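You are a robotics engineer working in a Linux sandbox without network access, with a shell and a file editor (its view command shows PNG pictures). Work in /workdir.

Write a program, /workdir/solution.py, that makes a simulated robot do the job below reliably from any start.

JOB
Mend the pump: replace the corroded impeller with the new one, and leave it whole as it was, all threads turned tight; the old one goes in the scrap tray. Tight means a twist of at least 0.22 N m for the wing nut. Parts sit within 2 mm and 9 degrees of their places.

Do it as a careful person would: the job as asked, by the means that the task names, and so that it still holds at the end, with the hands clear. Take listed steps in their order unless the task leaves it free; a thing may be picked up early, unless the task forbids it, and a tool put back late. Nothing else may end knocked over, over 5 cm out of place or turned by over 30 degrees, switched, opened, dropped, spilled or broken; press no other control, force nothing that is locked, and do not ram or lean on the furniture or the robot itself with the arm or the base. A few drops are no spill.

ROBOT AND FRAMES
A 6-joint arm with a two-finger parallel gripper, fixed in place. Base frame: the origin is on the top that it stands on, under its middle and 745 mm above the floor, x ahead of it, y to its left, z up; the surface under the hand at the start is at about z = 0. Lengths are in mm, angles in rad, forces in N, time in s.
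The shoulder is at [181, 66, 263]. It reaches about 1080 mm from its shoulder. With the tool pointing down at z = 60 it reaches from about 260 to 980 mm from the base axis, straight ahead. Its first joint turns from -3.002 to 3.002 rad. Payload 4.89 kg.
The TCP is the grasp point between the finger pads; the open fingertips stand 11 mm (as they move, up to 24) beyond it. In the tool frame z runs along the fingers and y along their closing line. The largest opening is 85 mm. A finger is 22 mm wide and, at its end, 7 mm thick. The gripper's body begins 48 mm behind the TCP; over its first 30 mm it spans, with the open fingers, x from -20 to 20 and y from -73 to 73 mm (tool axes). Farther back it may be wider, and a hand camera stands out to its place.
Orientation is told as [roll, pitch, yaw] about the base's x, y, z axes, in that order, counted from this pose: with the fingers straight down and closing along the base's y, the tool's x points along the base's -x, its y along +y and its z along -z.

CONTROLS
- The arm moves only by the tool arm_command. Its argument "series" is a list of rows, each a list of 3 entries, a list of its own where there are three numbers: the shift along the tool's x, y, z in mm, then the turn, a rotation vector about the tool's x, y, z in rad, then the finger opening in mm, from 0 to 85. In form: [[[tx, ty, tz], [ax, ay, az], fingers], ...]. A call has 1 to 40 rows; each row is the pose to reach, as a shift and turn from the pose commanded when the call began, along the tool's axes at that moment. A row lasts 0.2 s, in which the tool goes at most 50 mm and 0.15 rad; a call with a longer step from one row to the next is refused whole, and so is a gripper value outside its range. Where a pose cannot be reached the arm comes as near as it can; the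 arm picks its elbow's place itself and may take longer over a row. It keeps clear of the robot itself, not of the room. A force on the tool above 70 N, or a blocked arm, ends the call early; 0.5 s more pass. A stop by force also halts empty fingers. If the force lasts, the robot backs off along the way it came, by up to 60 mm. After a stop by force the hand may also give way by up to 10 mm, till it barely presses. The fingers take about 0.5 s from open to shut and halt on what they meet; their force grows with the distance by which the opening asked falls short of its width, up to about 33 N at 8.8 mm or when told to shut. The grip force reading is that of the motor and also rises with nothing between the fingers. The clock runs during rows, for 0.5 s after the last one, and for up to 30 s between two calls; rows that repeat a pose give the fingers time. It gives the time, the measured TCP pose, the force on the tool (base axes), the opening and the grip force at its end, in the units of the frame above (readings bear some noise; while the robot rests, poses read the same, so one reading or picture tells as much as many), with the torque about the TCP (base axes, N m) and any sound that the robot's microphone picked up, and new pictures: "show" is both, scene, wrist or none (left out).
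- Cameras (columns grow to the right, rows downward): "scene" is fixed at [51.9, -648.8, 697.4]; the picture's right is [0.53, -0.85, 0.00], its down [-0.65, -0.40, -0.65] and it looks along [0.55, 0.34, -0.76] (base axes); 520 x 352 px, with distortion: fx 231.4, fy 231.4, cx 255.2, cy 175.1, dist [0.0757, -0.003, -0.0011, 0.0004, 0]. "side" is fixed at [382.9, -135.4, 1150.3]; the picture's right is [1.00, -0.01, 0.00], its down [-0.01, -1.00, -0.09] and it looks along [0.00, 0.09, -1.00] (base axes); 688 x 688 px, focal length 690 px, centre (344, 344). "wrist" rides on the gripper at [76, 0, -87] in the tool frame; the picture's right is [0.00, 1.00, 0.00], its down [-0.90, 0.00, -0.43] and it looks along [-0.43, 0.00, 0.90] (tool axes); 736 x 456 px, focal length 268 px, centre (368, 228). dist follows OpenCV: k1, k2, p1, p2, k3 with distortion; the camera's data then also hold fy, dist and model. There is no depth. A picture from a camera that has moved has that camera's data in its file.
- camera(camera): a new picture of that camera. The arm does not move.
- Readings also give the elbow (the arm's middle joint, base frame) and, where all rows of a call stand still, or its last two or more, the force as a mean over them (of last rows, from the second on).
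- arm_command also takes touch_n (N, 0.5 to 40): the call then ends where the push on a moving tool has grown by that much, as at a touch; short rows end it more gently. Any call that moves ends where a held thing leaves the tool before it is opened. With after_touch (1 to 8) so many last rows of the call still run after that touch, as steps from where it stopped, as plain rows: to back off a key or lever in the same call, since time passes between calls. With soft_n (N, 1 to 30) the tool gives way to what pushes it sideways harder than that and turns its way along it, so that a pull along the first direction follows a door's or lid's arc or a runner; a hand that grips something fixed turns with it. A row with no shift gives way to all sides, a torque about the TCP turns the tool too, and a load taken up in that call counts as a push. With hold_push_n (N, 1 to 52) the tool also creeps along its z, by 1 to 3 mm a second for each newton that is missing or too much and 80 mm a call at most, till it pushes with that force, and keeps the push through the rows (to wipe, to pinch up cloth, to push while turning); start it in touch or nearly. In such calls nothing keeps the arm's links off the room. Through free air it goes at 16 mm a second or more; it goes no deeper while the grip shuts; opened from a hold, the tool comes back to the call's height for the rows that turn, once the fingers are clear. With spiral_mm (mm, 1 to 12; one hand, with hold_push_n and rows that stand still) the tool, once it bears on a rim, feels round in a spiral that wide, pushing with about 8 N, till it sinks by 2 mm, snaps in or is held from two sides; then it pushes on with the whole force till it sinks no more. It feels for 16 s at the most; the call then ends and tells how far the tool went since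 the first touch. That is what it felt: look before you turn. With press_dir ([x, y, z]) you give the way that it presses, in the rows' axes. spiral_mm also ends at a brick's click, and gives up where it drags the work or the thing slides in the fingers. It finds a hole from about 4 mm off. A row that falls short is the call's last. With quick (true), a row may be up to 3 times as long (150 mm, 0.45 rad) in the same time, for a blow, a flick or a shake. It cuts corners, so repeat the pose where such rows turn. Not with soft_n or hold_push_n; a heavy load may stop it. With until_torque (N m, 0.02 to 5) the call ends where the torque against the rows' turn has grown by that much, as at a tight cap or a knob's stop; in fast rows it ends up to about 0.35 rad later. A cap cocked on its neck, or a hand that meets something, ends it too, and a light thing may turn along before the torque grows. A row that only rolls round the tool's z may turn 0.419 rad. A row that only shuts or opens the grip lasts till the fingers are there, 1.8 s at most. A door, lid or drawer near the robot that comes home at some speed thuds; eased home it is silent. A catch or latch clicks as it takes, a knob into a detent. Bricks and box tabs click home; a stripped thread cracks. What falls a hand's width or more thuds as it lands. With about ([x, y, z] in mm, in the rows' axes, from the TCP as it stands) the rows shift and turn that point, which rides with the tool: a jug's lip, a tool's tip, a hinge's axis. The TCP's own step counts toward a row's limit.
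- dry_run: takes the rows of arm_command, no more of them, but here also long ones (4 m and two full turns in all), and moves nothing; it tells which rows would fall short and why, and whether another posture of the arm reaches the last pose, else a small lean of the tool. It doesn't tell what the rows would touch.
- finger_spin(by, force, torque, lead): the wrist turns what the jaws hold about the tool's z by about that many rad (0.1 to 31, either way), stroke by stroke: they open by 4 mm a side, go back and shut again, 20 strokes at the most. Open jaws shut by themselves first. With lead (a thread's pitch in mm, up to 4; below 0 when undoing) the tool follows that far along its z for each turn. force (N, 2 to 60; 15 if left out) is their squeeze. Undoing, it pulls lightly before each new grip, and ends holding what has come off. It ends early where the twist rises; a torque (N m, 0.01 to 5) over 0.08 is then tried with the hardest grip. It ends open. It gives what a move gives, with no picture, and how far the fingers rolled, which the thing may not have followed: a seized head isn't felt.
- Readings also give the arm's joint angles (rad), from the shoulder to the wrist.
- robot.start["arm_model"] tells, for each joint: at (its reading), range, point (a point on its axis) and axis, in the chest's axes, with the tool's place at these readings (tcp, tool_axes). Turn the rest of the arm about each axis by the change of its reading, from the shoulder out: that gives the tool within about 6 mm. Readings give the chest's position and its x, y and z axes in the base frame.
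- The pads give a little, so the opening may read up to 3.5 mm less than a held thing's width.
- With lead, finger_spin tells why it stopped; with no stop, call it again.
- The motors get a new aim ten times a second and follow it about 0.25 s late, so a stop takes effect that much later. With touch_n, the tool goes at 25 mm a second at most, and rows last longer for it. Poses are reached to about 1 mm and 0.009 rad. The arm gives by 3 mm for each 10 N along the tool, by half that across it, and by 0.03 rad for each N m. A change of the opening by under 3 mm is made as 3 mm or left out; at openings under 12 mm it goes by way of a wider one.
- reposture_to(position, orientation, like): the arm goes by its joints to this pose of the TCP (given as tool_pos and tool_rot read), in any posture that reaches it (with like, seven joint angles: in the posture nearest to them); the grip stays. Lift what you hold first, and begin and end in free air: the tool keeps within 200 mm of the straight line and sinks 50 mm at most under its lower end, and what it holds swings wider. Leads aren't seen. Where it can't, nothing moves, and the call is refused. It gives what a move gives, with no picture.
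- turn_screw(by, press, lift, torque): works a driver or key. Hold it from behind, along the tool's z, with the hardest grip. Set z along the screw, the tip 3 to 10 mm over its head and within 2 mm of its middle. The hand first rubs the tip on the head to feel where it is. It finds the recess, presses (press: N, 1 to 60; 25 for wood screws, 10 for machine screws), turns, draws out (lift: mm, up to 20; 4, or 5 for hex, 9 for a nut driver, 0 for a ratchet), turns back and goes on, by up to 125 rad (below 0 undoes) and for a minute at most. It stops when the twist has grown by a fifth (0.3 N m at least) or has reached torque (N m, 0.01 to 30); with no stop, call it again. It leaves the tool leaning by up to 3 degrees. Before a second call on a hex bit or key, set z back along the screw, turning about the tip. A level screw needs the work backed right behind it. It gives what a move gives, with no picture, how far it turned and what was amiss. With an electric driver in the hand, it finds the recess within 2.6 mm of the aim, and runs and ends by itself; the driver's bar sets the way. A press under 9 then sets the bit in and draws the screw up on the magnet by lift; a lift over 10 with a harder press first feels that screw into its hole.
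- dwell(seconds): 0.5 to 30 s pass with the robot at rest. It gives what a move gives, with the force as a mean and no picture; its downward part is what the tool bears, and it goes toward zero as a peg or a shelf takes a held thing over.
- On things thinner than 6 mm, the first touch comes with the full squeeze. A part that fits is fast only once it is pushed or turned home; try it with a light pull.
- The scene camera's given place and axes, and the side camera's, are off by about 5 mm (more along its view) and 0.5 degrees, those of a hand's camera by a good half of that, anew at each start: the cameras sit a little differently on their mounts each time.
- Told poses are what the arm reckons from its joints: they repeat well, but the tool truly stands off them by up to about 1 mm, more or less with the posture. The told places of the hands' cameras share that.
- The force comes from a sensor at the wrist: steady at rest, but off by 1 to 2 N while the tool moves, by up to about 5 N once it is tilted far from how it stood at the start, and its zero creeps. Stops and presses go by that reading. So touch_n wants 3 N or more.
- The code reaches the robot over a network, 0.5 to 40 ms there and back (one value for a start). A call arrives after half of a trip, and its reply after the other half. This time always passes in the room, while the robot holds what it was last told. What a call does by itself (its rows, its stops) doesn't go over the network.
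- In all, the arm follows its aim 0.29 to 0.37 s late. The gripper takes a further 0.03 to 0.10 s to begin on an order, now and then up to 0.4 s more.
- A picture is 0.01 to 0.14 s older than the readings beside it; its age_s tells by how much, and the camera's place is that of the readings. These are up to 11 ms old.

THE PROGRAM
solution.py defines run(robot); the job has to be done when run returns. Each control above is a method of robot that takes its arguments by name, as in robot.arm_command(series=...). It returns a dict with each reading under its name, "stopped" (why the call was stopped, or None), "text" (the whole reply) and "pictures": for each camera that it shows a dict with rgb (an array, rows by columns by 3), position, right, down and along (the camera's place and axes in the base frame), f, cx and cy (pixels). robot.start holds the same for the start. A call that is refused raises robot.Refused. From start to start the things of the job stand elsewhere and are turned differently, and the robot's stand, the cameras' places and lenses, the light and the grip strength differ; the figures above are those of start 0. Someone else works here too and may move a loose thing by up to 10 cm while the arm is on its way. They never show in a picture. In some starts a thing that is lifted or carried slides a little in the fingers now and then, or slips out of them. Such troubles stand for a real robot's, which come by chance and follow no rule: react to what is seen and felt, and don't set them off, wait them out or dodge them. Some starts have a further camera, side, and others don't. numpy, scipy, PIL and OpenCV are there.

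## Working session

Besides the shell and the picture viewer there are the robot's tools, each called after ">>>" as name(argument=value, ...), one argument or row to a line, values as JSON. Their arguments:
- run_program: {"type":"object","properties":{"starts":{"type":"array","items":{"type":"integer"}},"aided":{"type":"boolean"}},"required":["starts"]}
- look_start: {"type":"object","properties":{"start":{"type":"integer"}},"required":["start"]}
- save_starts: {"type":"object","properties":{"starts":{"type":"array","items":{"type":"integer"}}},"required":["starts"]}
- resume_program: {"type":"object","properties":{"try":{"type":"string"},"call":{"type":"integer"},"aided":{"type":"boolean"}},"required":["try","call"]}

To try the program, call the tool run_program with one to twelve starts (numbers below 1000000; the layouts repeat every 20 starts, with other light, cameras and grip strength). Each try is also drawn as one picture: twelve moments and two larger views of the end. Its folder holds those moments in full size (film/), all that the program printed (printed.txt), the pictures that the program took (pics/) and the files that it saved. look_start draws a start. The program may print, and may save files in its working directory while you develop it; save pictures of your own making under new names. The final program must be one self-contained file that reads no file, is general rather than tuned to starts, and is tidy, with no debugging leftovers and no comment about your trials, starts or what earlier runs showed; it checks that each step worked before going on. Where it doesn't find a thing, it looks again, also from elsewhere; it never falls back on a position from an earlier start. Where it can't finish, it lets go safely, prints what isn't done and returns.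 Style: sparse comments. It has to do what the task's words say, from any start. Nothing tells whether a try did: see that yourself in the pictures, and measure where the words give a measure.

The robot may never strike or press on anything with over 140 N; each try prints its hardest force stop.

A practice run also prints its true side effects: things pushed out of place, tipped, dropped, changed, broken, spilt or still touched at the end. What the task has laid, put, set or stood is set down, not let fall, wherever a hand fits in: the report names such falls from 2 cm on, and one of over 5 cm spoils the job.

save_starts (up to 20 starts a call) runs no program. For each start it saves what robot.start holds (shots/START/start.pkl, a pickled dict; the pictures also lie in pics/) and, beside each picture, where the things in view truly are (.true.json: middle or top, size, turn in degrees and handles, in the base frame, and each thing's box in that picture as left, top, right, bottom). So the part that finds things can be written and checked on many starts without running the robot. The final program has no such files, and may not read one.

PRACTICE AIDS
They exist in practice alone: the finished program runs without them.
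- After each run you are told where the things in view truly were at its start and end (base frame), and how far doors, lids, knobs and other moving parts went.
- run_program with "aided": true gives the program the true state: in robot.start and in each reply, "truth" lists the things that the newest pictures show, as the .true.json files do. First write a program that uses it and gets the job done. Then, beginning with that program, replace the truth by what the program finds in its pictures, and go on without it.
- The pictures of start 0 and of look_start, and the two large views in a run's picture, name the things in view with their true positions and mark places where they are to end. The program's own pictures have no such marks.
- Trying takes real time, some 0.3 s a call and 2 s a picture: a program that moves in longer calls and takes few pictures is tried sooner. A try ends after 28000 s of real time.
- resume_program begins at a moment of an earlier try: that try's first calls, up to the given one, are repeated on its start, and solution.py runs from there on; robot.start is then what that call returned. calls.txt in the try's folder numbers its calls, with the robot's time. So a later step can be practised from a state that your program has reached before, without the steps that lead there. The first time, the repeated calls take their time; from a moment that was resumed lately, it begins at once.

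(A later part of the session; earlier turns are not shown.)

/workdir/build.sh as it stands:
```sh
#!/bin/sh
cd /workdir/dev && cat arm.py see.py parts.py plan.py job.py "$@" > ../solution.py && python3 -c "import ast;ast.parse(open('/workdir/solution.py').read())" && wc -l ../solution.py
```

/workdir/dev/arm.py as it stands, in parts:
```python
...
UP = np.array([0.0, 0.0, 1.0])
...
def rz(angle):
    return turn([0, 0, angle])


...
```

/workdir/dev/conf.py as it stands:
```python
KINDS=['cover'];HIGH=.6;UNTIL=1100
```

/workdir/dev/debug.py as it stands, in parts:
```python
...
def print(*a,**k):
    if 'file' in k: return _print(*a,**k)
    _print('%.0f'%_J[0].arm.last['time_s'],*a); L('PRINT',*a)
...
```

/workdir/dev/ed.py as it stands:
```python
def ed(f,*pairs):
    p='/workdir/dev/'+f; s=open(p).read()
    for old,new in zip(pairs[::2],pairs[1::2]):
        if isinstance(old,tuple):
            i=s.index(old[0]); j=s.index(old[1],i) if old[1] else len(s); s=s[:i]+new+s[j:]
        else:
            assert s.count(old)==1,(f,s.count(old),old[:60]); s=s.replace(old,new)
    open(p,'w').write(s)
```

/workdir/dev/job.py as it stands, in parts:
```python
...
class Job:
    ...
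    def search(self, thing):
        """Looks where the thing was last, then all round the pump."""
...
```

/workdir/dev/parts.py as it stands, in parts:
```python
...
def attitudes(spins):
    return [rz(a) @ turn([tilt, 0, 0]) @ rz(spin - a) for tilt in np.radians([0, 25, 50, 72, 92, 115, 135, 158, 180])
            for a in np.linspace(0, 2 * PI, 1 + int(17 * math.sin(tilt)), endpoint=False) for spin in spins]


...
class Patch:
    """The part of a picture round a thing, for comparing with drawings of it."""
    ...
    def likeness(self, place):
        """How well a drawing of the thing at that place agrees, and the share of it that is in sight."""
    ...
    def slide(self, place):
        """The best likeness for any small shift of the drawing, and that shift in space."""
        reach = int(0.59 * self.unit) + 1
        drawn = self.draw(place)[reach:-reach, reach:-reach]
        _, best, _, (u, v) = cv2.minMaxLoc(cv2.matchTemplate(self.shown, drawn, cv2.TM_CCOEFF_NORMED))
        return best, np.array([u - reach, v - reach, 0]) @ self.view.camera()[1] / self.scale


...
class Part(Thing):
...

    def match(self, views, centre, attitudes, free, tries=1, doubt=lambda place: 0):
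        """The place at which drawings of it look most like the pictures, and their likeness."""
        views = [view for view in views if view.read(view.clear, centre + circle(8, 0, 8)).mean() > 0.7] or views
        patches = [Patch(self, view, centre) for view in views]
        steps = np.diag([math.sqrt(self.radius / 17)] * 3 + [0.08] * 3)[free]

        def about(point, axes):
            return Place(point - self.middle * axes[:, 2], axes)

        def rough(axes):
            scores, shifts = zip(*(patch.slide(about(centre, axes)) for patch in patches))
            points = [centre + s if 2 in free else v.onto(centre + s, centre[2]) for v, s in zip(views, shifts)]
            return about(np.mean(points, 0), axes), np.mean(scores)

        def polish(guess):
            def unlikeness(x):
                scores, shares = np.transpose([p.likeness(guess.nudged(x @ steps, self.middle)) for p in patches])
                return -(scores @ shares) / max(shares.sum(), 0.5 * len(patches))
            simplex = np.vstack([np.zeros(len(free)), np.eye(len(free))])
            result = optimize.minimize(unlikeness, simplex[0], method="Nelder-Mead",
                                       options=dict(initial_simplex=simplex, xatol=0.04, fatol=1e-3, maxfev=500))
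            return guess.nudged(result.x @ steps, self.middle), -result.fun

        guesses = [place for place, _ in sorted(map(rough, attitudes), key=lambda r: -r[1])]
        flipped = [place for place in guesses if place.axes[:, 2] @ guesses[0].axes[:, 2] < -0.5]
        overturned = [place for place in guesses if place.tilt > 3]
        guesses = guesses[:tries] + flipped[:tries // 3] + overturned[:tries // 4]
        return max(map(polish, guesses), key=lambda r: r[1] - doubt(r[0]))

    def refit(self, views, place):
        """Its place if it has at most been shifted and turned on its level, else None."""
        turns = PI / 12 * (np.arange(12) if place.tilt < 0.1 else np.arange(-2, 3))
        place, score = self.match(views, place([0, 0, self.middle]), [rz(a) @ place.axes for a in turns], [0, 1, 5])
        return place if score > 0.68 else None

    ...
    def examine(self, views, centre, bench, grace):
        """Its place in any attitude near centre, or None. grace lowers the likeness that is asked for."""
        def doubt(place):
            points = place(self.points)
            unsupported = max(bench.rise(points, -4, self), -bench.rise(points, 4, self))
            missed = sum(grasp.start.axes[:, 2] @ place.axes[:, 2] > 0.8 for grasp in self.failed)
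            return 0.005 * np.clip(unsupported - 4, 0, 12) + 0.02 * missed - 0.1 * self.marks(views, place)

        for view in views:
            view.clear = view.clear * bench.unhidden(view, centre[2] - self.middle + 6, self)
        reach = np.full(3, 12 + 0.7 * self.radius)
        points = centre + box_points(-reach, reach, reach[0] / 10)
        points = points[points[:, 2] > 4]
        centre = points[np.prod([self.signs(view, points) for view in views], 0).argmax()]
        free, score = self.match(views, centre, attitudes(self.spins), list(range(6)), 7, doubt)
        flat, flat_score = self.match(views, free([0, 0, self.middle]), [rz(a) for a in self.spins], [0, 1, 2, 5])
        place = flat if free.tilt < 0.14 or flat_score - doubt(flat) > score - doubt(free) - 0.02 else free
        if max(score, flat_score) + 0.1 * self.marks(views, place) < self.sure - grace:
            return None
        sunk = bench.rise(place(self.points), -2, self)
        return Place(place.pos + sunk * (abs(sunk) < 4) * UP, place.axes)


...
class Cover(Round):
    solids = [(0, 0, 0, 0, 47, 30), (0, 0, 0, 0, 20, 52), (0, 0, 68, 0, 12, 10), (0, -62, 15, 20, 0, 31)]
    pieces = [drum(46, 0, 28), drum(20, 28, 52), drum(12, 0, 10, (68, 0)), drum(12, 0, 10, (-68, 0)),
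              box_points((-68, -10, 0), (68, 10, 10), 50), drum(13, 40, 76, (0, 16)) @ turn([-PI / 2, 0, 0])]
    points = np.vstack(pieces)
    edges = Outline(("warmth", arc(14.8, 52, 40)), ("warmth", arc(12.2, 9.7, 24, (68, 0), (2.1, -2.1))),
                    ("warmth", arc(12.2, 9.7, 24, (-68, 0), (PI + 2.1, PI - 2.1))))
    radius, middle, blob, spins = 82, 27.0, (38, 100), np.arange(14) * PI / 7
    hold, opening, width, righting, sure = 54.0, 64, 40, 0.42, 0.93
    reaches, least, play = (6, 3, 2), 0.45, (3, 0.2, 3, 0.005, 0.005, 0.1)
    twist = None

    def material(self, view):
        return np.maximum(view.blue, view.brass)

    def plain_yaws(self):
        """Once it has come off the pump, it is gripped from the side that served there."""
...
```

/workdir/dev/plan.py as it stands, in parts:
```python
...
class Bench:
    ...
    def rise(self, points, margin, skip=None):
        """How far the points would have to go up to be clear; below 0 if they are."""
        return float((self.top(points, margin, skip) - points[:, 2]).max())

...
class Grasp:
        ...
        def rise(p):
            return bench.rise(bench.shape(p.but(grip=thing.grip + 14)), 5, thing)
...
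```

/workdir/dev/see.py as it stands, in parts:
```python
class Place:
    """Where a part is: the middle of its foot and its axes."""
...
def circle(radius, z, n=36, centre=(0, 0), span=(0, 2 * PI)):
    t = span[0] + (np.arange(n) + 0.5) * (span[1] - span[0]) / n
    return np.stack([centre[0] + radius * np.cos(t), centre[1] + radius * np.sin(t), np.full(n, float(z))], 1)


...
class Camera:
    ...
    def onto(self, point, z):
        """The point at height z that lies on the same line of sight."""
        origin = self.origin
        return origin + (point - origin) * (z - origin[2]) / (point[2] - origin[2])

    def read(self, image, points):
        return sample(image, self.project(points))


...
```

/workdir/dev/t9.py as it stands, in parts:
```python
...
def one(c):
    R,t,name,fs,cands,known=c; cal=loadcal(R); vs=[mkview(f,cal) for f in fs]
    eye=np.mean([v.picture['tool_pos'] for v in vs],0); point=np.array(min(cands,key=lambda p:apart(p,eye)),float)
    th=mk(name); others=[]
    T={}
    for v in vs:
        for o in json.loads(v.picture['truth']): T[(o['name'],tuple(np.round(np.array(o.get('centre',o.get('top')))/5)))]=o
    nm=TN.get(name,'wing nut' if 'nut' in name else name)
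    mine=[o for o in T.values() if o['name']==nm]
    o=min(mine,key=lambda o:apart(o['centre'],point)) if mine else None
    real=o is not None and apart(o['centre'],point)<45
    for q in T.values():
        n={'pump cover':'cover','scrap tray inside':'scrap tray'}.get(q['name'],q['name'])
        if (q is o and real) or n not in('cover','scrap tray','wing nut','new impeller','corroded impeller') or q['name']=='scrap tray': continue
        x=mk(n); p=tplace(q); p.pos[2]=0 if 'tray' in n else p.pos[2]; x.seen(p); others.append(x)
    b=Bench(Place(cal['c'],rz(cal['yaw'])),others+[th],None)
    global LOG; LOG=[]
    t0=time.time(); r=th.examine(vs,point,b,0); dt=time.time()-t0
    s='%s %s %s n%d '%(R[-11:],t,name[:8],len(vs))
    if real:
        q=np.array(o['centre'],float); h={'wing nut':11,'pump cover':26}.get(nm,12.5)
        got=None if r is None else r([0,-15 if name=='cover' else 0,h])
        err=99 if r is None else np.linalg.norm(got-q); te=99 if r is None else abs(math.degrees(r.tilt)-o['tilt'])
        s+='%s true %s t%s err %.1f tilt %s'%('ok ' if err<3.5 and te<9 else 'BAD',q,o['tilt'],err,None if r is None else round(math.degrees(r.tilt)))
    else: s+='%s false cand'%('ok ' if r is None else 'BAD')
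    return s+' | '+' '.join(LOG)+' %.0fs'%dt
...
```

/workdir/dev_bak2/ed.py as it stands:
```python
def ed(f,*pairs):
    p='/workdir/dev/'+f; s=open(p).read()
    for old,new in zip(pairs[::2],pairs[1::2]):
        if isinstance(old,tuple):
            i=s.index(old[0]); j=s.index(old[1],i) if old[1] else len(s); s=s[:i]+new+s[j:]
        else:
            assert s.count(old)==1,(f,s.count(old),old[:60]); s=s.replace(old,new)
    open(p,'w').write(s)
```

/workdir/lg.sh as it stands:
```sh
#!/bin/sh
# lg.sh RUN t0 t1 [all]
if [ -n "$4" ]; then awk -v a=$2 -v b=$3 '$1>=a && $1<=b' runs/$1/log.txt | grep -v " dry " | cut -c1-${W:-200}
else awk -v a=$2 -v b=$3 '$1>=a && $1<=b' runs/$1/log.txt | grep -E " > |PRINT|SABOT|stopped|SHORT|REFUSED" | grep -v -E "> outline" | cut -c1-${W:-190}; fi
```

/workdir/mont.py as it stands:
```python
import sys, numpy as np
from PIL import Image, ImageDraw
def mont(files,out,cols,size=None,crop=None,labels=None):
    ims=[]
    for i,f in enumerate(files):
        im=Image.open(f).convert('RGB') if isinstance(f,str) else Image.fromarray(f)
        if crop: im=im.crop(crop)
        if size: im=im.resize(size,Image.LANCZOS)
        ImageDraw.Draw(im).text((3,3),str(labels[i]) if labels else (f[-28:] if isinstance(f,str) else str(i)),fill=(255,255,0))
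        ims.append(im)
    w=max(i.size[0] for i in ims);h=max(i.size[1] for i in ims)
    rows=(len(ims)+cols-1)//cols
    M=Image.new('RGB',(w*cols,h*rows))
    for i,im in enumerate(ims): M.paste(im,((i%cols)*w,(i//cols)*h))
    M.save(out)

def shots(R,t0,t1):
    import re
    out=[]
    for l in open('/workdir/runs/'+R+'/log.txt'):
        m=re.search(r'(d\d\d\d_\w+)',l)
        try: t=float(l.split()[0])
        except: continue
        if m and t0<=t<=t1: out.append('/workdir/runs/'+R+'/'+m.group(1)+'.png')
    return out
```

View /workdir/v/a.png

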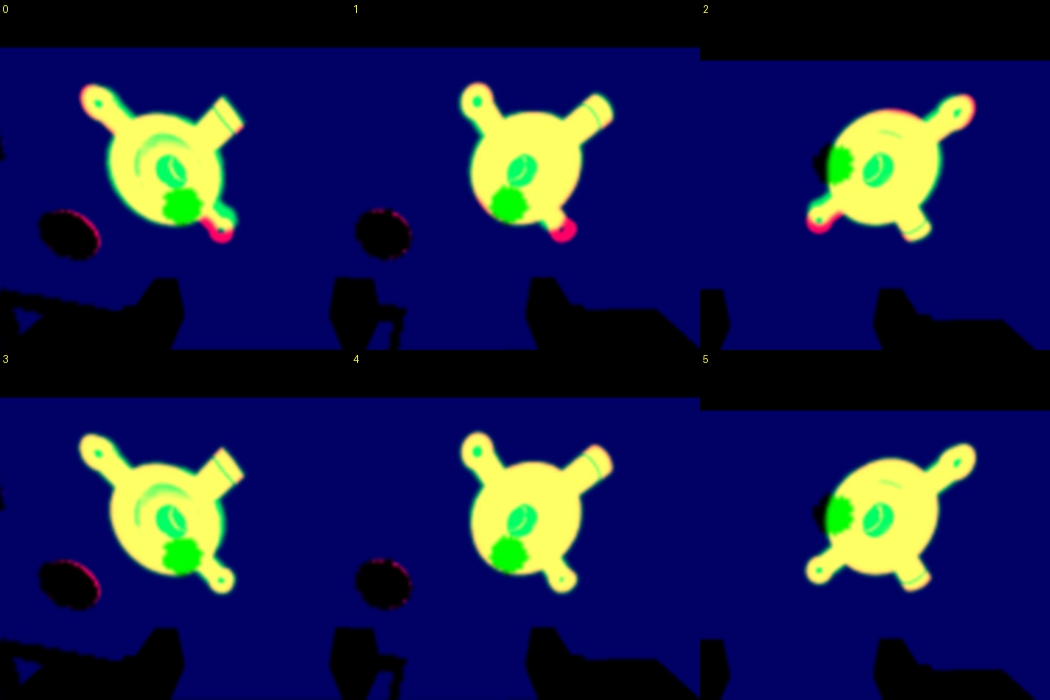

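```bash
cd /workdir/dev; python3 - <<'E'
from ed import ed
ed('parts.py',
('    def match(self, views, centre, attitudes','        def polish(guess):'),
'''    def about(self, centre, axes):
        return Place(centre - self.middle * axes[:, 2], axes)

    def match(self, views, seeds, free, tries=1, doubt=lambda place: 0):
        """The place at which drawings of it look most like the pictures, and their likeness."""
        centre = np.mean([seed([0, 0, self.middle]) for seed in seeds], 0)
        views = [view for view in views if view.read(view.clear, centre + circle(8, 0, 8)).mean() > 0.7] or views
        patches = [Patch(self, view, centre) for view in views]
        steps = np.diag([math.sqrt(self.radius / 17)] * 3 + [0.08] * 3)[free]

        def rough(seed):
            scores, shifts = zip(*(patch.slide(seed) for patch in patches))
            middle = seed([0, 0, self.middle])
            points = [middle + s if 2 in free else v.onto(middle + s, middle[2]) for v, s in zip(views, shifts)]
            return self.about(np.mean(points, 0), seed.axes), np.mean(scores)

''',
'sorted(map(rough, attitudes), key','sorted(map(rough, seeds), key',
'''        place, score = self.match(views, place([0, 0, self.middle]), [rz(a) @ place.axes for a in turns], [0, 1, 5])
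''','''        centre = place([0, 0, self.middle])
        place, score = self.match(views, [self.about(centre, rz(a) @ place.axes) for a in turns], [0, 1, 5])
''',
'''        for view in views:
            view.clear = view.clear * bench.unhidden''','''        def resting(place):
            return Place(place.pos + np.clip(bench.rise(place(self.points), -4, self), -20, 20) * UP, place.axes)

        for view in views:
            view.clear = view.clear * bench.unhidden''',
'''        free, score = self.match(views, centre, attitudes(self.spins), list(range(6)), 7, doubt)
        flat, flat_score = self.match(views, free([0, 0, self.middle]), [rz(a) for a in self.spins], [0, 1, 2, 5])
''','''        seeds = [resting(self.about(centre, axes)) for axes in attitudes(self.spins)]
        free, score = self.match(views, seeds, list(range(6)), 7, doubt)
        seeds = [self.about(free([0, 0, self.middle]), rz(spin)) for spin in self.spins]
        flat, flat_score = self.match(views, seeds, [0, 1, 2, 5])
''',
'''        return np.maximum(view.blue, view.brass)
''','''        shown = np.maximum(view.blue, view.brass)
        return np.maximum(shown, ndimage.binary_erosion(ndimage.binary_fill_holes(shown > 0.5)))
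''')
E
OMP_NUM_THREADS=1 python3 t9.py cover '028_*' '025_*' 2>&1 | cut -c1-200 | grep -v "tilt 0 | s0.[789]"
```

```text
028_start11 330.3 cover n3 ok  true [ 643. -116.   26.] t180 err 1.0 tilt 179 | s0.27 m0.98/t179/k1.00 m0.87/t0/k-0.71 18s
028_start11 392.8 cover n3 ok  true [ 643. -116.   26.] t180 err 0.7 tilt 180 | s0.28 m0.98/t180/k1.00 m0.88/t0/k-0.73 17s
028_start11 422.7 cover n3 ok  false cand | s0.17 m0.11/t137/k1.00 m0.10/t0/k-0.36 30s
028_start11 453.3 cover n3 ok  false cand | s0.15 m0.89/t163/k0.18 m0.84/t0/k-1.00 18s
028_start11 470.1 cover n3 BAD false cand | s0.26 m0.70/t96/k1.00 m0.86/t0/k1.00 18s
028_start11 510.2 cover n3 ok  false cand | s0.17 m0.03/t126/k0.37 m0.03/t0/k-0.64 32s
028_start11 533.8 cover n3 ok  false cand | s0.12 m0.89/t160/k0.13 m0.84/t0/k-0.75 17s
028_start14 402.4 cover n3 ok  true [ 366. -328.   36.] t13 err 0.9 tilt 13 | s0.92 s0.91 1s
028_start14 662.8 cover n3 ok  true [ 327. -446.   26.] t180 err 1.9 tilt 178 | s0.30 m0.99/t178/k1.00 m0.94/t0/k0.25 17s
028_start14 747.1 cover n3 ok  true [ 430. -471.   27.] t139 err 1.6 tilt 139 | s0.36 m0.97/t139/k1.00 m0.81/t0/k0.28 19s
028_start14 835.1 cover n3 ok  true [ 526. -586.   27.] t139 err 1.0 tilt 139 | s0.32 m0.97/t139/k1.00 m0.80/t0/k0.00 16s
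028_start14 922.3 cover n3 ok  true [ 602. -616.   27.] t139 err 0.7 tilt 139 | s0.30 m0.97/t139/k1.00 m0.81/t0/k0.35 17s
028_start14 1006.5 cover n3 ok  true [ 598. -611.   27.] t139 err 1.1 tilt 139 | s0.30 m0.97/t139/k1.00 m0.81/t0/k0.36 19s
028_start14 1101.6 cover n3 ok  true [ 640. -684.   27.] t136 err 0.9 tilt 135 | s0.27 m0.97/t135/k1.00 m0.79/t0/k0.00 15s
/028_start8 342.4 cover n3 ok  true [ 463. -155.   41.] t126 err 0.7 tilt 125 | s0.08 m0.96/t125/k1.00 m0.75/t0/k-1.00 15s
/028_start8 382.1 cover n3 ok  true [ 463. -155.   41.] t126 err 0.4 tilt 125 | s0.11 m0.97/t125/k1.00 m0.76/t0/k-1.00 14s
/025_start0 414.4 cover n2 ok  false cand | s0.24 m0.28/t107/k0.09 m0.20/t0/k-0.17 9s
/025_start0 438.6 cover n3 ok  false cand | s0.15 m0.88/t154/k0.00 m0.83/t0/k-1.00 12s
/025_start0 464.3 cover n3 ok  false cand | s0.11 m0.32/t57/k1.00 m0.26/t0/k0.00 14s
/025_start0 488.0 cover n2 ok  false cand | s0.00 m0.05/t131/k0.00 m0.17/t0/k0.92 10s
/025_start0 553.7 cover n3 ok  false cand | s0.12 m0.71/t95/k1.00 m0.84/t0/k0.00 14s
025_start11 503.8 cover n3 ok  true [ 678. -148.   26.] t180 err 0.8 tilt 179 | s0.35 m0.98/t179/k1.00 m0.95/t0/k0.22 15s
/025_start3 466.6 cover n3 ok  false cand | s0.16 m0.83/t145/k0.00 m0.76/t0/k-1.00 13s
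/025_start3 485.8 cover n2 ok  false cand | s0.23 m0.24/t100/k0.00 m0.20/t0/k-0.88 12s
/025_start3 507.4 cover n2 ok  false cand | s0.00 m0.00/t118/k0.00 m0.00/t0/k-1.00 9s
/025_start3 539.9 cover n2 ok  false cand | s0.19 m0.79/t96/k0.00 m0.63/t0/k-1.00 8s
/025_start3 585.5 cover n2 ok  false cand | s0.17 m0.10/t54/k0.00 m0.74/t0/k0.00 12s
/025_start4 556.5 cover n3 ok  true [ 409. -339.   38.] t9 err 1.3 tilt 9 | s0.97 s0.88 1s
/025_start4 649.9 cover n3 ok  true [ 439. -366.   26.] t180 err 1.5 tilt 179 | s0.33 m0.99/t179/k1.00 m0.88/t0/k-0.66 13s
/025_start4 739.4 cover n3 ok  true [ 560. -296.   26.] t180 err 1.2 tilt 180 | s0.28 m0.99/t180/k1.00 m0.97/t0/k0.27 12s
/025_start4 835.3 cover n3 ok  true [ 782. -224.   26.] t180 err 1.0 tilt 179 | s0.28 m0.99/t179/k1.00 m0.95/t0/k0.22 15s
```

```bash
cd /workdir/dev; OMP_NUM_THREADS=1 python3 t9.py impeller '028_*' '025_*' 2>&1 | cut -c1-170 > /tmp/imp.txt; grep -c "ok " /tmp/imp.txt; grep -v " ok " /tmp/imp.txt;  OMP_NUM_THREADS=1 python3 t9.py nut '028_*' '025_*' 2>&1 | cut -c1-170 > /tmp/nut.txt; grep -c "ok " /tmp/nut.txt; grep -v " ok " /tmp/nut.txt
```

```text
36
59
/028_start1 361.7 second w n3 BAD true [462. -48.  11.] t0 err 99.0 tilt None | m0.43/t86/k0.00 m0.27/t0/k0.00 12s
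028_start19 177.6 first wi n3 BAD true [ 410. -252.  177.] t0 err 99.0 tilt None | m0.60/t127/k0.00 m0.44/t0/k0.00 5s
/028_start7 181.7 first wi n3 BAD true [ 410. -393.  177.] t0 err 99.0 tilt None | m0.42/t27/k0.00 m0.36/t0/k0.00 5s
```

```bash
cd /workdir; ./lg.sh 028_start19 140 260 | head -24; python3 -c "
from mont import *
f=shots('028_start19',163,178)+shots('028_start7',167,182)
print(f)
mont(f,'v/a.png',4,(480,298))"
```

```text
 142.3 #40   > hold first wing nut in hand [-0. -0. 36.] 0.0s
 143.9 #41   > spots first wing nut [[602.0, -171.0, 0.0], [590.0, -127.0, 0.0], [570.0, -83.0, 0.0]] 0.4s
 143.9 #42 SABOTAGE first wing nut ('take_off', 'first wing nut') at [ 438. -240.  232.] 0 17
 150.3 #48 PRINT Trying again: the first wing nut slipped out
 165.0 #54   > candidates first wing nut [[410.0, -251.0, 180.0], [410.0, -275.0, 25.0], [210.0, -111.0, 9.0], [246.0, -79.0, 9.0], [-2.0, 229.0, 9.0], [378.0, -259.0, 55.0]] 0.5s
 177.6 #60   > match [410.3, -251.1, 165.7] y36.2 t2 0.85 5.7s
 177.6 #60   > match [410.2, -251.7, 166.1] y36.5 t0 0.85 0.2s
 177.6 #60   > examine first wing nut [410.2, -251.7, 166.1] y36.5 t0 TRUE [410.0, -252.0, 177.0] y36.0 t0 6.9s
 191.8 #62   > match [410.2, -251.2, 166.1] y35.6 t0 0.89 0.1s
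 191.8 #62   > refit first wing nut [410.2, -251.2, 166.1] y35.6 t0 TRUE [410.0, -252.0, 177.0] y36.0 t0 0.1s
 199.5 #66   > hold first wing nut in hand [-0. -0. 36.] 0.0s
 201.1 #67   > spots first wing nut [[602.0, -171.0, 0.0], [590.0, -127.0, 0.0], [570.0, -83.0, 0.0]] 0.4s
 201.1 #68 SABOTAGE first wing nut ('take_off', 'first wing nut') at [ 506. -211.  169.] 5 17
 208.2 #74 PRINT Trying again: the first wing nut slipped out
 223.7 #80   > candidates first wing nut [[682.0, -131.0, 9.0], [198.0, -95.0, 9.0], [166.0, -127.0, 9.0], [94.0, -59.0, 9.0], [106.0, -3.0, 9.0], [-6.0, 229.0, 9.0]] 0.5s
 237.4 #86   > match [676.7, -141.2, 10.8] y0.5 t114 0.96 6.2s
 237.4 #86   > match [678.3, -134.5, 0.6] y5.7 t0 0.45 0.2s
 237.4 #86   > examine first wing nut [676.7, -141.2, 11.0] y0.5 t114 TRUE [676.0, -131.0, 6.0] y-180.0 t115 7.5s
 254.9 #88   > match [676.1, -141.2, 11.0] y-1.1 t114 0.96 0.0s
 254.9 #88   > refit first wing nut [676.1, -141.2, 11.0] y-1.1 t114 TRUE [676.0, -131.0, 6.0] y-180.0 t115 0.0s
 259.4 #90   > grasp first wing nut FIRM low w 33 yaw -1.59 lean [-0.35  0.01  0.  ]
 259.4 #91 take/close_on 10 {'touch_n': 3} [676.6, -121.4, 23.2] [0.0, -0.35, -1.59] w 53.1 F [-0.2, 0.3, 0.3] Tz -0.01 stopped in row 10: the force on the tool changed by as much as was ask
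['/workdir/runs/028_start19/d013_look_closely.png', '/workdir/runs/028_start19/d014_look_closely.png', '/workdir/runs/028_start19/d015_look_closely.png', '/workdir/runs/028_start19/d016_over_nut.png', '/workdir/runs/028_start7/d013_look_closely.png', '/workdir/runs/028_start7/d014_look_closely.png', '/workdir/runs/028_start7/d015_look_closely.png', '/workdir/runs/028_start7/d016_over_nut.png']
```

View /workdir/v/a.png

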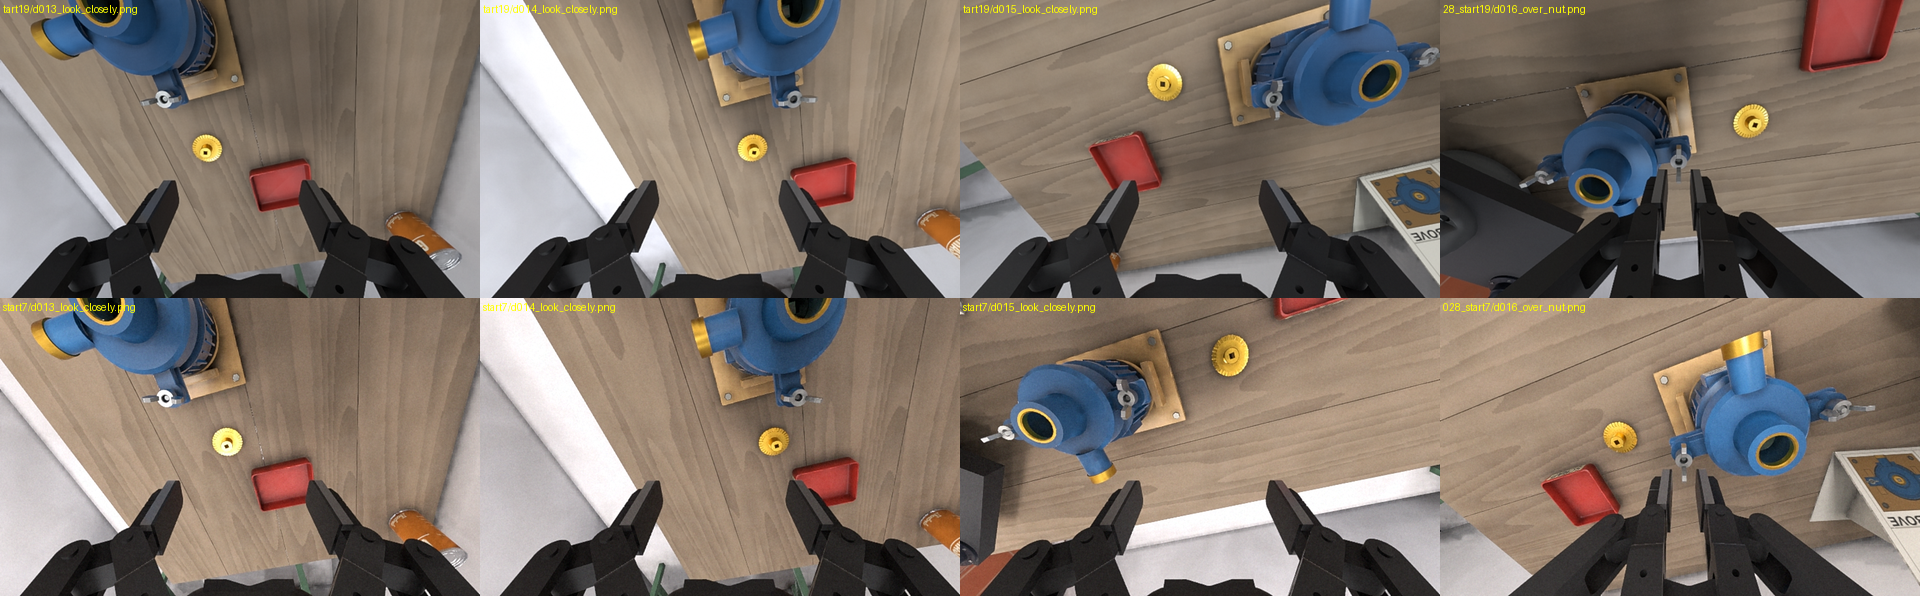

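```bash
cd /workdir/dev; sed -i 's/point=np.array(min(cands,key=lambda p:apart(p,eye)),float)/point=np.array(min(cands,key=lambda p:apart(p,eye)+max(0,eye[2]-p[2]-150)),float)/' t9.py; sed -i 's/54.0, 64, 40, 0.42, 0.93/54.0, 64, 40, 0.42, 1.0/' parts.py; OMP_NUM_THREADS=1 python3 t9.py nut '028_start19' '028_start7' 2>&1 | cut -c1-170 | grep "177"; cd ..; ./build.sh debug.py loop.py conf.py
```

```text
028_start19 177.6 first wi n3 ok  true [ 410. -252.  177.] t0 err 0.5 tilt 0 | m0.85/t2/k0.00 m0.85/t0/k0.00 10s
/028_start7 181.7 first wi n3 ok  true [ 410. -393.  177.] t0 err 0.5 tilt 0 | m0.84/t3/k0.00 m0.84/t0/k0.00 9s
1866 ../solution.py
```

>>> run_program(
  starts=[0,1,3,4,7,8,11,12,13,14,16,19],
  aided=true,
)

```text
start 0: the program ran to its end; ended at 1136 s after 434 calls; force stops 0; side effects: tp cover was dropped, not set down; picture: runs/029_start0/film.png
truly, at the start (base frame, mm): new impeller middle [560.0, -93.0, 13.0], turned 31.0 degrees; pump cover middle [387.0, -179.0, 176.0], turned -45.0 degrees; wing nut middle [349.0, -120.0, 171.0], turned -45.0 degrees; wing nut middle [445.0, -216.0, 171.0], turned -45.0 degrees; corroded impeller middle [397.0, -168.0, 165.0], turned -45.0 degrees; scrap tray inside top [643.0, -202.0, 4.0], turned 142.0 degrees
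truly, at the end (base frame, mm): new impeller middle [560.0, -93.0, 13.0], turned 31.0 degrees; pump cover middle [698.0, -435.0, 26.0], turned -44.0 degrees; wing nut middle [562.0, -493.0, 11.0], turned -55.0 degrees; wing nut middle [543.0, -393.0, 11.0], turned 21.0 degrees; corroded impeller middle [398.0, -168.0, 165.0], turned -46.0 degrees; scrap tray inside top [645.0, -201.0, 4.0], turned 141.0 degrees; scrap tray middle [645.0, -201.0, 14.0], turned 141.0 degrees
1114 END cover 8

start 1: the program ran to its end; ended at 1593 s after 723 calls; force stops 0; side effects: tp cover was dropped, not set down; picture: runs/029_start1/film.png
truly, at the start (base frame, mm): new impeller middle [460.0, -323.0, 13.0], turned 34.0 degrees; pump cover middle [316.0, -179.0, 176.0], turned -45.0 degrees; wing nut middle [279.0, -120.0, 171.0], turned -45.0 degrees; wing nut middle [375.0, -216.0, 171.0], turned -45.0 degrees; corroded impeller middle [327.0, -168.0, 165.0], turned -45.0 degrees; scrap tray inside top [629.0, -325.0, 4.0], turned -45.0 degrees; scrap tray middle [629.0, -325.0, 14.0], turned -45.0 degrees
truly, at the end (base frame, mm): new impeller middle [460.0, -323.0, 13.0], turned 33.0 degrees; pump cover middle [511.0, -482.0, 26.0], turned 128.0 degrees; wing nut middle [563.0, -4.0, 11.0], turned -16.0 degrees; wing nut middle [567.0, -136.0, 11.0], turned -30.0 degrees; corroded impeller middle [327.0, -168.0, 165.0], turned -45.0 degrees; scrap tray inside top [629.0, -325.0, 4.0], turned -45.0 degrees; scrap tray middle [629.0, -325.0, 14.0], turned -45.0 degrees
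954 Trying again: the cover couldn't be stood up
1042 Trying again: the cover couldn't be stood up
1131 Trying again: the cover couldn't be stood up
1220 Trying again: the cover couldn't be stood up
1307 Trying again: the cover couldn't be stood up
1395 Trying again: the cover couldn't be stood up
1484 Trying again: the cover couldn't be stood up
1571 Trying again: the cover couldn't be stood up
1571 FAIL cover 7 the cover couldn't be stood up
1571 END cover 7

start 3: the program ran to its end; ended at 1490 s after 526 calls; force stops 0; side effects: tp cover on the floor; tp cover was dropped, not set down; picture: runs/029_start3/film.png
truly, at the start (base frame, mm): new impeller middle [410.0, -390.0, 13.0], turned -150.0 degrees; pump cover middle [245.0, -320.0, 176.0], turned -45.0 degrees; wing nut middle [208.0, -262.0, 171.0], turned -45.0 degrees; wing nut middle [304.0, -358.0, 171.0], turned -45.0 degrees; corroded impeller middle [256.0, -310.0, 165.0], turned -45.0 degrees; scrap tray inside top [559.0, -467.0, 4.0], turned -45.0 degrees; pump leaflet middle [280.0, 164.0, 133.0], turned -39.0 degrees
truly, at the end (base frame, mm): new impeller middle [410.0, -391.0, 13.0], turned -150.0 degrees; pump cover middle [32.0, -966.0, -699.0], turned -53.0 degrees; wing nut middle [483.0, -234.0, 11.0], turned -45.0 degrees; wing nut middle [363.0, -577.0, 11.0], turned -64.0 degrees; corroded impeller middle [256.0, -310.0, 165.0], turned -45.0 degrees; scrap tray inside top [565.0, -462.0, 4.0], turned -46.0 degrees
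1041 Trying again: the cover lies out of reach
1470 FAIL cover 8 the cover wasn't found
1470 END cover 8

start 4: the program ran to its end; ended at 1163 s after 400 calls; force stops 0; side effects: tp cover was dropped, not set down; picture: runs/029_start4/film.png
truly, at the start (base frame, mm): new impeller middle [473.0, -306.0, 13.0], turned -54.0 degrees; pump cover middle [281.0, -285.0, 176.0], turned -45.0 degrees; wing nut middle [243.0, -226.0, 171.0], turned -45.0 degrees; wing nut middle [339.0, -322.0, 171.0], turned -45.0 degrees; corroded impeller middle [291.0, -274.0, 165.0], turned -45.0 degrees; scrap tray inside top [594.0, -431.0, 4.0], turned -45.0 degrees
truly, at the end (base frame, mm): new impeller middle [470.0, -306.0, 13.0], turned -53.0 degrees; pump cover middle [600.0, -211.0, 26.0], turned -33.0 degrees; wing nut middle [475.0, -114.0, 11.0], turned -15.0 degrees; wing nut middle [529.0, -703.0, 7.0], turned -68.0 degrees; corroded impeller middle [291.0, -274.0, 165.0], turned -45.0 degrees; scrap tray inside top [594.0, -431.0, 4.0], turned -45.0 degrees; scrap tray middle [594.0, -431.0, 14.0], turned -45.0 degrees
445 Trying again: the cover wasn't where it had been seen
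774 Trying again: the cover wasn't where it had been seen
955 Trying again: the cover couldn't be stood up
1097 Trying again: the cover wasn't where it had been seen
1137 END cover 6

start 7: the program ran to its end; ended at 772 s after 533 calls; force stops 0; side effects: tp cover was dropped, not set down; picture: runs/029_start7/film.png
truly, at the start (base frame, mm): new impeller middle [505.0, -475.0, 13.0], turned -40.0 degrees; pump cover middle [351.0, -356.0, 176.0], turned -45.0 degrees; wing nut middle [314.0, -297.0, 171.0], turned -45.0 degrees; wing nut middle [410.0, -393.0, 171.0], turned -45.0 degrees; corroded impeller middle [362.0, -345.0, 165.0], turned -45.0 degrees; scrap tray inside top [665.0, -502.0, 4.0], turned -45.0 degrees
truly, at the end (base frame, mm): new impeller middle [505.0, -475.0, 13.0], turned -40.0 degrees; pump cover middle [517.0, -655.0, 26.0], turned -1.0 degrees; wing nut middle [550.0, -190.0, 11.0], turned -36.0 degrees; wing nut middle [602.0, -313.0, 11.0], turned -42.0 degrees; corroded impeller middle [362.0, -345.0, 165.0], turned -45.0 degrees; scrap tray inside top [665.0, -502.0, 4.0], turned -45.0 degrees; scrap tray middle [665.0, -502.0, 14.0], turned -45.0 degrees
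722 Trying again: the cover lies out of reach
722 FAIL cover 4 the cover wasn't found
722 END cover 4

start 8: the program ran to its end; ended at 1171 s after 551 calls; force stops 0; side effects: tp cover was dropped, not set down; picture: runs/029_start8/film.png
truly, at the start (base frame, mm): new impeller middle [353.0, -374.0, 13.0], turned -135.0 degrees; pump cover middle [245.0, -250.0, 176.0], turned -45.0 degrees; wing nut middle [208.0, -191.0, 171.0], turned -45.0 degrees; wing nut middle [304.0, -287.0, 171.0], turned -45.0 degrees; corroded impeller middle [256.0, -239.0, 165.0], turned -45.0 degrees; scrap tray inside top [559.0, -396.0, 4.0], turned -45.0 degrees
truly, at the end (base frame, mm): new impeller middle [370.0, -415.0, 13.0], turned -94.0 degrees; pump cover middle [490.0, -610.0, 26.0], turned -64.0 degrees; wing nut middle [383.0, -519.0, 11.0], turned -71.0 degrees; wing nut middle [495.0, -210.0, 11.0], turned -42.0 degrees; corroded impeller middle [256.0, -239.0, 165.0], turned -45.0 degrees; scrap tray inside top [559.0, -396.0, 4.0], turned -45.0 degrees; scrap tray middle [559.0, -396.0, 14.0], turned -45.0 degrees
952 Trying again: the cover lies out of reach
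1134 Trying again: the cover wasn't where it had been seen
1148 END cover 9

start 11: the program ran to its end; ended at 1482 s after 512 calls; force stops 0; side effects: tp cover was dropped, not set down; picture: runs/029_start11/film.png
truly, at the start (base frame, mm): new impeller middle [639.0, -296.0, 13.0], turned -65.0 degrees; pump cover middle [422.0, -285.0, 176.0], turned -45.0 degrees; wing nut middle [385.0, -226.0, 171.0], turned -45.0 degrees; wing nut middle [481.0, -323.0, 171.0], turned -45.0 degrees; corroded impeller middle [433.0, -274.0, 165.0], turned -45.0 degrees; scrap tray inside top [735.0, -431.0, 4.0], turned -45.0 degrees; pump leaflet middle [383.0, 162.0, 133.0], turned -52.0 degrees
truly, at the end (base frame, mm): new impeller middle [635.0, -312.0, 13.0], turned -62.0 degrees; pump cover middle [581.0, -74.0, 26.0], turned -40.0 degrees; wing nut middle [682.0, -129.0, 11.0], turned -12.0 degrees; wing nut middle [604.0, -461.0, 6.0], turned -52.0 degrees; corroded impeller middle [432.0, -274.0, 165.0], turned -45.0 degrees; scrap tray inside top [735.0, -431.0, 4.0], turned -45.0 degrees
642 Trying again: the cover wasn't where it had been seen
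1462 FAIL cover 9 the cover wasn't found
1462 END cover 9

start 12: the program ran to its end; ended at 1172 s after 470 calls; force stops 0; side effects: tp cover was dropped, not set down; picture: runs/029_start12/film.png
truly, at the start (base frame, mm): new impeller middle [450.0, -135.0, 13.0], turned -66.0 degrees; pump cover middle [281.0, -144.0, 176.0], turned -45.0 degrees; wing nut middle [243.0, -85.0, 171.0], turned -45.0 degrees; wing nut middle [339.0, -181.0, 171.0], turned -45.0 degrees; corroded impeller middle [291.0, -133.0, 165.0], turned -45.0 degrees; scrap tray inside top [542.0, -285.0, 4.0], turned 168.0 degrees
truly, at the end (base frame, mm): new impeller middle [452.0, -134.0, 13.0], turned -67.0 degrees; pump cover middle [620.0, -122.0, 26.0], turned -24.0 degrees; wing nut middle [528.0, -10.0, 11.0], turned 162.0 degrees; wing nut middle [461.0, -356.0, 6.0], turned -157.0 degrees; corroded impeller middle [291.0, -133.0, 165.0], turned -45.0 degrees; scrap tray inside top [542.0, -285.0, 4.0], turned 168.0 degrees; scrap tray middle [542.0, -285.0, 14.0], turned 168.0 degrees; bearing grease tin middle [944.0, -230.0, 55.0], turned -56.0 degrees
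154 Trying again: the first wing nut slipped out
564 Trying again: the cover wasn't where it had been seen
783 Trying again: the cover wasn't where it had been seen
1149 END cover 8

start 13: the program ran to its end; ended at 1672 s after 563 calls; force stops 0; side effects: none; picture: runs/029_start13/film.png
truly, at the start (base frame, mm): new impeller middle [190.0, -701.0, 13.0], turned -157.0 degrees; pump cover middle [197.0, -500.0, 176.0], turned -90.0 degrees; wing nut middle [212.0, -432.0, 171.0], turned -90.0 degrees; wing nut middle [212.0, -568.0, 171.0], turned -90.0 degrees; corroded impeller middle [212.0, -500.0, 165.0], turned -90.0 degrees; scrap tray inside top [351.0, -610.0, 4.0], turned -95.0 degrees
truly, at the end (base frame, mm): new impeller middle [190.0, -701.0, 13.0], turned -157.0 degrees; pump cover middle [-34.0, -819.0, 26.0], turned -14.0 degrees; wing nut middle [105.0, -816.0, 11.0], turned -96.0 degrees; wing nut middle [307.0, -768.0, 11.0], turned -82.0 degrees; corroded impeller middle [212.0, -500.0, 165.0], turned -90.0 degrees; scrap tray inside top [351.0, -610.0, 4.0], turned -95.0 degrees; scrap tray middle [351.0, -610.0, 14.0], turned -95.0 degrees
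859 Trying again: the cover lies out of reach
978 Trying again: the cover lies out of reach
1090 Trying again: the cover lies out of reach
1197 Trying again: the cover lies out of reach
1310 Trying again: the cover lies out of reach
1420 Trying again: the cover lies out of reach
1540 Trying again: the cover lies out of reach
1655 Trying again: the cover lies out of reach
1655 FAIL cover 6 the cover lies out of reach
1655 END cover 6

start 14: the program ran to its end; ended at 1388 s after 536 calls; force stops 0; side effects: tp cover was dropped, not set down; picture: runs/029_start14/film.png
truly, at the start (base frame, mm): new impeller middle [447.0, -341.0, 13.0], turned -70.0 degrees; pump cover middle [316.0, -179.0, 176.0], turned -45.0 degrees; wing nut middle [279.0, -120.0, 171.0], turned -45.0 degrees; wing nut middle [375.0, -216.0, 171.0], turned -45.0 degrees; corroded impeller middle [327.0, -168.0, 165.0], turned -45.0 degrees; scrap tray inside top [629.0, -325.0, 4.0], turned -45.0 degrees
truly, at the end (base frame, mm): new impeller middle [447.0, -341.0, 13.0], turned -70.0 degrees; pump cover middle [493.0, -508.0, 26.0], turned -60.0 degrees; wing nut middle [550.0, -5.0, 11.0], turned -17.0 degrees; wing nut middle [566.0, -137.0, 11.0], turned -30.0 degrees; corroded impeller middle [327.0, -169.0, 165.0], turned -46.0 degrees; scrap tray inside top [629.0, -325.0, 4.0], turned -45.0 degrees; scrap tray middle [629.0, -325.0, 14.0], turned -45.0 degrees
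613 Trying again: the cover wasn't where it had been seen
1023 Trying again: the cover slipped out
1364 END cover 10

start 16: the program ran to its end; ended at 2019 s after 2175 calls; force stops 0; side effects: tp cover was dropped, not set down; picture: runs/029_start16/film.png
truly, at the start (base frame, mm): new impeller middle [166.0, -649.0, 13.0], turned -151.0 degrees; pump cover middle [147.0, -450.0, 176.0], turned -90.0 degrees; wing nut middle [162.0, -382.0, 171.0], turned -90.0 degrees; wing nut middle [162.0, -518.0, 171.0], turned -90.0 degrees; corroded impeller middle [162.0, -450.0, 165.0], turned -90.0 degrees; scrap tray inside top [265.0, -775.0, 4.0], turned -90.0 degrees
truly, at the end (base frame, mm): new impeller middle [166.0, -649.0, 13.0], turned -151.0 degrees; pump cover middle [-49.0, -540.0, 41.0], turned -12.0 degrees; wing nut middle [57.0, -750.0, 11.0], turned -100.0 degrees; wing nut middle [354.0, -594.0, 11.0], turned -75.0 degrees; corroded impeller middle [162.0, -450.0, 165.0], turned -90.0 degrees; scrap tray inside top [265.0, -775.0, 4.0], turned -90.0 degrees; scrap tray middle [265.0, -775.0, 14.0], turned -90.0 degrees
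886 Trying again: the cover wasn't where it had been seen
970 Trying again: the cover lies out of reach
1021 Trying again: the cover lies out of reach
1408 Trying again: the cover lies out of reach
1460 Trying again: the cover lies out of reach
1511 Trying again: the cover lies out of reach
1558 Trying again: the cover lies out of reach
1943 Trying again: the cover lies out of reach
1987 Trying again: the cover lies out of reach
1987 FAIL cover 7 the cover lies out of reach
1987 END cover 7

start 19: the program ran to its end; ended at 1176 s after 481 calls; force stops 0; side effects: tp cover was dropped, not set down; picture: runs/029_start19/film.png
truly, at the start (base frame, mm): new impeller middle [476.0, -365.0, 13.0], turned 24.0 degrees; pump cover middle [351.0, -214.0, 176.0], turned -45.0 degrees; wing nut middle [314.0, -156.0, 171.0], turned -45.0 degrees; wing nut middle [410.0, -252.0, 171.0], turned -45.0 degrees; corroded impeller middle [362.0, -204.0, 165.0], turned -45.0 degrees; scrap tray inside top [665.0, -361.0, 4.0], turned -45.0 degrees
truly, at the end (base frame, mm): new impeller middle [501.0, -361.0, 13.0], turned 26.0 degrees; pump cover middle [522.0, -537.0, 26.0], turned -55.0 degrees; wing nut middle [550.0, -48.0, 11.0], turned -21.0 degrees; wing nut middle [601.0, -171.0, 11.0], turned -31.0 degrees; corroded impeller middle [362.0, -204.0, 165.0], turned -45.0 degrees; scrap tray inside top [665.0, -361.0, 4.0], turned -45.0 degrees; scrap tray middle [665.0, -361.0, 14.0], turned -45.0 degrees
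1154 END cover 12
```

```bash
cd /workdir; cat > sm.py <<'E'
import sys,glob,re
for R in sorted(glob.glob('runs/%s_*'%sys.argv[1])):
    out=[];cur=None
    for l in open(R+'/log.txt'):
        t=l.split()[0] if l.strip() else ''
        if 'SABOTAGE' in l: cur=['%s %s z%s:'%(R[-7:],t,re.search(r'(-?\d+)\.\]',l).group(1))]; out.append(cur)
        if cur is None: continue
        m=re.search(r'> examine .*?(None|\] y\S+ t(\d+)).*?(TRUE .* t(\S+))? \S+s$',l)
        if m:
            s='ex%s/%s'%(m.group(2) or 'X',m.group(4))
            if cur[-1]!=s or 'X' in s: cur.append(s)
        m=re.search(r'> grasp .*?([A-Z]+) .*?w (\d+)',l)
        if m: cur.append(m.group(1)[0]+m.group(2))
        if 'Trying again' in l: cur.append('!'+' '.join(l.split()[-3:]))
        if 'RECOVERED' in l: cur.append('OK'+l.split()[-1]); cur=None
        elif 'FAIL' in l: cur.append('FAIL'); cur=None
        if 'passed its limit' in l or 'was blocked (' in l: (cur or []).append('HIT@'+t)
    for c in out:
        s=' '.join(c)
        if len(sys.argv)>2 or not re.fullmatch(r'.*: (ex\d+/\S+ )([FLR]\d+ )?P\d+ OK\d+',s): print(s[:260])
    print(R[-7:],len(out),'drops')
E
python3 sm.py 029 all | grep -v ": ex0/0 P40 OK"
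```

```text
_start0 329.1 z236: ex7/7 F40 P40 OK79
_start0 422.5 z233: ex0/0 F40 P40 OK72
_start0 513.9 z239: ex10/10 F40 P40 OK78
_start0 603.5 z162: ex0/0 F40 P40 OK72
_start0 690.3 z170: ex7/7 F40 P40 OK79
_start0 788.2 z238: ex0/0 F40 P40 OK69
_start0 869.4 z192: exX/125 exX/125 ex125/125 L26 P40 OK134
_start0 1022.1 z236: ex9/9 F40 P40 OK82
_start0 8 drops
_start1 330.4 z240: ex9/9 F40 P40 OK79
_start1 424.1 z131: ex17/17 F40 P40 OK71
_start1 577.5 z238: ex8/8 F40 P40 OK80
_start1 740.0 z239: ex9/9 F40 P40 OK80
_start1 834.2 z223: ex0/3 F40 F40 F40 F40 !be stood up F40 F40 F40 F40 !be stood up F40 F40 F40 F40 !be stood up F40 F40 F40 F40 !be stood up F40 F40 F40 F40 !be stood up F40 F40 F40 F40 !be stood up F40 F40 F40 F40 !be stood up F40 F40 F40 F40 !be stood up FA
_start1 7 drops
start11 331.7 z239: ex7/7 F40 P40 OK82
start11 433.7 z239: ex12/12 F40 P40 OK75
start11 526.7 z239: ex179/180 L26 !had been seen P40 OK120
start11 661.8 z229: ex125/125 L26 P40 OK110
start11 1021.7 z164: exX/180 exX/180 exX/180 exX/180 exX/180 exX/180 exX/180 exX/180 exX/180 exX/180 exX/180 exX/180 exX/180 exX/180 exX/180 exX/180 exX/180 exX/180 exX/180 exX/180 exX/180 exX/180 exX/180 exX/180 FAIL
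start11 9 drops
start12 455.1 z186: ex177/180 L26 !had been seen P40 OK116
start12 583.9 z137: ex13/13 F40 P40 OK75
start12 672.6 z205: ex125/126 L26 !had been seen P40 OK119
start12 858.0 z191: ex0/13 P40 OK64
start12 938.1 z239: exX/126 exX/126 ex126/126 L26 P40 OK139
start12 7 drops
start13 332.5 z221: ex0/3 F40 P40 OK108
start13 569.8 z239: ex26/26 F40 P40 OK85
start13 735.8 z236: exX/0 exX/0 exX/0 exX/0 ex155/0 !out of reach exX/0 exX/0 exX/0 exX/0 ex154/0 !out of reach exX/0 exX/0 exX/0 exX/0 ex152/0 !out of reach exX/0 exX/0 exX/0 exX/0 ex155/0 !out of reach exX/0 exX/0 exX/0 exX/0 ex154/0 !out of reach exX/0 exX/
start13 5 drops
start14 336.2 z239: ex13/13 F40 P40 OK72
start14 557.2 z128: ex0/0 P40 !had been seen ex0/0 P40 OK93
start14 738.6 z239: ex10/10 F40 P40 OK72
start14 955.9 z123: ex8/8 F40 !cover slipped out ex0/8 P40 OK118
start14 1086.7 z240: exX/125 exX/125 exX/125 exX/125 exX/125 exX/125 exX/125 exX/125 exX/125 exX/125 ex125/125 L26 P40 OK270
start14 8 drops
start16 394.8 z221: ex138/139 L24 P40 OK118
start16 529.3 z239: ex12/12 F40 P40 OK72
start16 669.9 z176: ex9/9 F40 P40 OK81
start16 771.3 z239: ex125/125 L26 !had been seen P40 OK120
start16 905.6 z239: exX/126 exX/126 ex125/126 !out of reach ex125/126 !out of reach exX/126 exX/126 exX/126 exX/126 exX/126 exX/126 exX/126 exX/126 exX/126 exX/126 exX/126 exX/126 exX/126 exX/126 exX/126 exX/126 exX/126 exX/126 ex125/126 !out of reach ex125/12
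start16 7 drops
start19 386.3 z131: ex0/4 P40 OK46
start19 453.3 z234: ex0/5 P40 OK45
start19 639.3 z239: ex10/10 F40 P40 OK72
start19 730.0 z239: ex13/13 F40 P40 OK81
start19 826.2 z131: ex0/5 P40 OK46
start19 951.4 z239: ex0/4 P40 OK47
start19 1013.0 z163: ex16/16 F40 P40 OK74
start19 1100.7 z126: ex0/4 P40 OK45
start19 12 drops
_start3 394.1 z239: ex12/12 F40 P40 OK77
_start3 552.0 z234: ex15/15 F40 P40 OK72
_start3 637.7 z233: ex139/139 L24 P40 OK106
_start3 833.7 z233: ex0/0 F40 P40 OK75
_start3 931.0 z239: exX/0 exX/0 exX/0 exX/0 ex155/0 !out of reach exX/0 exX/0 exX/0 exX/0 exX/0 exX/0 exX/0 exX/0 exX/0 exX/0 exX/0 exX/0 exX/0 exX/0 exX/0 exX/0 exX/0 exX/0 exX/0 exX/0 exX/0 exX/0 exX/0 exX/0 exX/0 exX/0 FAIL
_start3 8 drops
_start4 332.9 z239: ex139/139 L24 !had been seen P40 OK121
_start4 475.8 z231: ex0/4 P40 OK49
_start4 536.9 z186: ex125/125 L26 P40 OK111
_start4 662.2 z211: ex179/180 L26 !had been seen P40 OK118
_start4 793.1 z239: ex139/139 L24 F40 F40 F40 !be stood up P40 OK183
_start4 989.5 z190: ex139/139 L24 !had been seen F40 P40 OK140
_start4 6 drops
_start7 394.0 z164: ex13/13 F40 P40 OK73
_start7 486.5 z239: exX/67 exX/67 ex69/67 F40 P40 OK115
_start7 615.2 z181: ex125/125 L26 !out of reach FAIL
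_start7 4 drops
_start8 477.4 z174: ex19/19 F40 P40 OK79
_start8 572.3 z180: ex13/13 F40 P40 OK74
_start8 848.6 z186: ex126/126 L26 !out of reach ex0/0 P40 OK156
_start8 1020.2 z182: ex139/139 L24 !had been seen P40 OK120
_start8 9 drops
```

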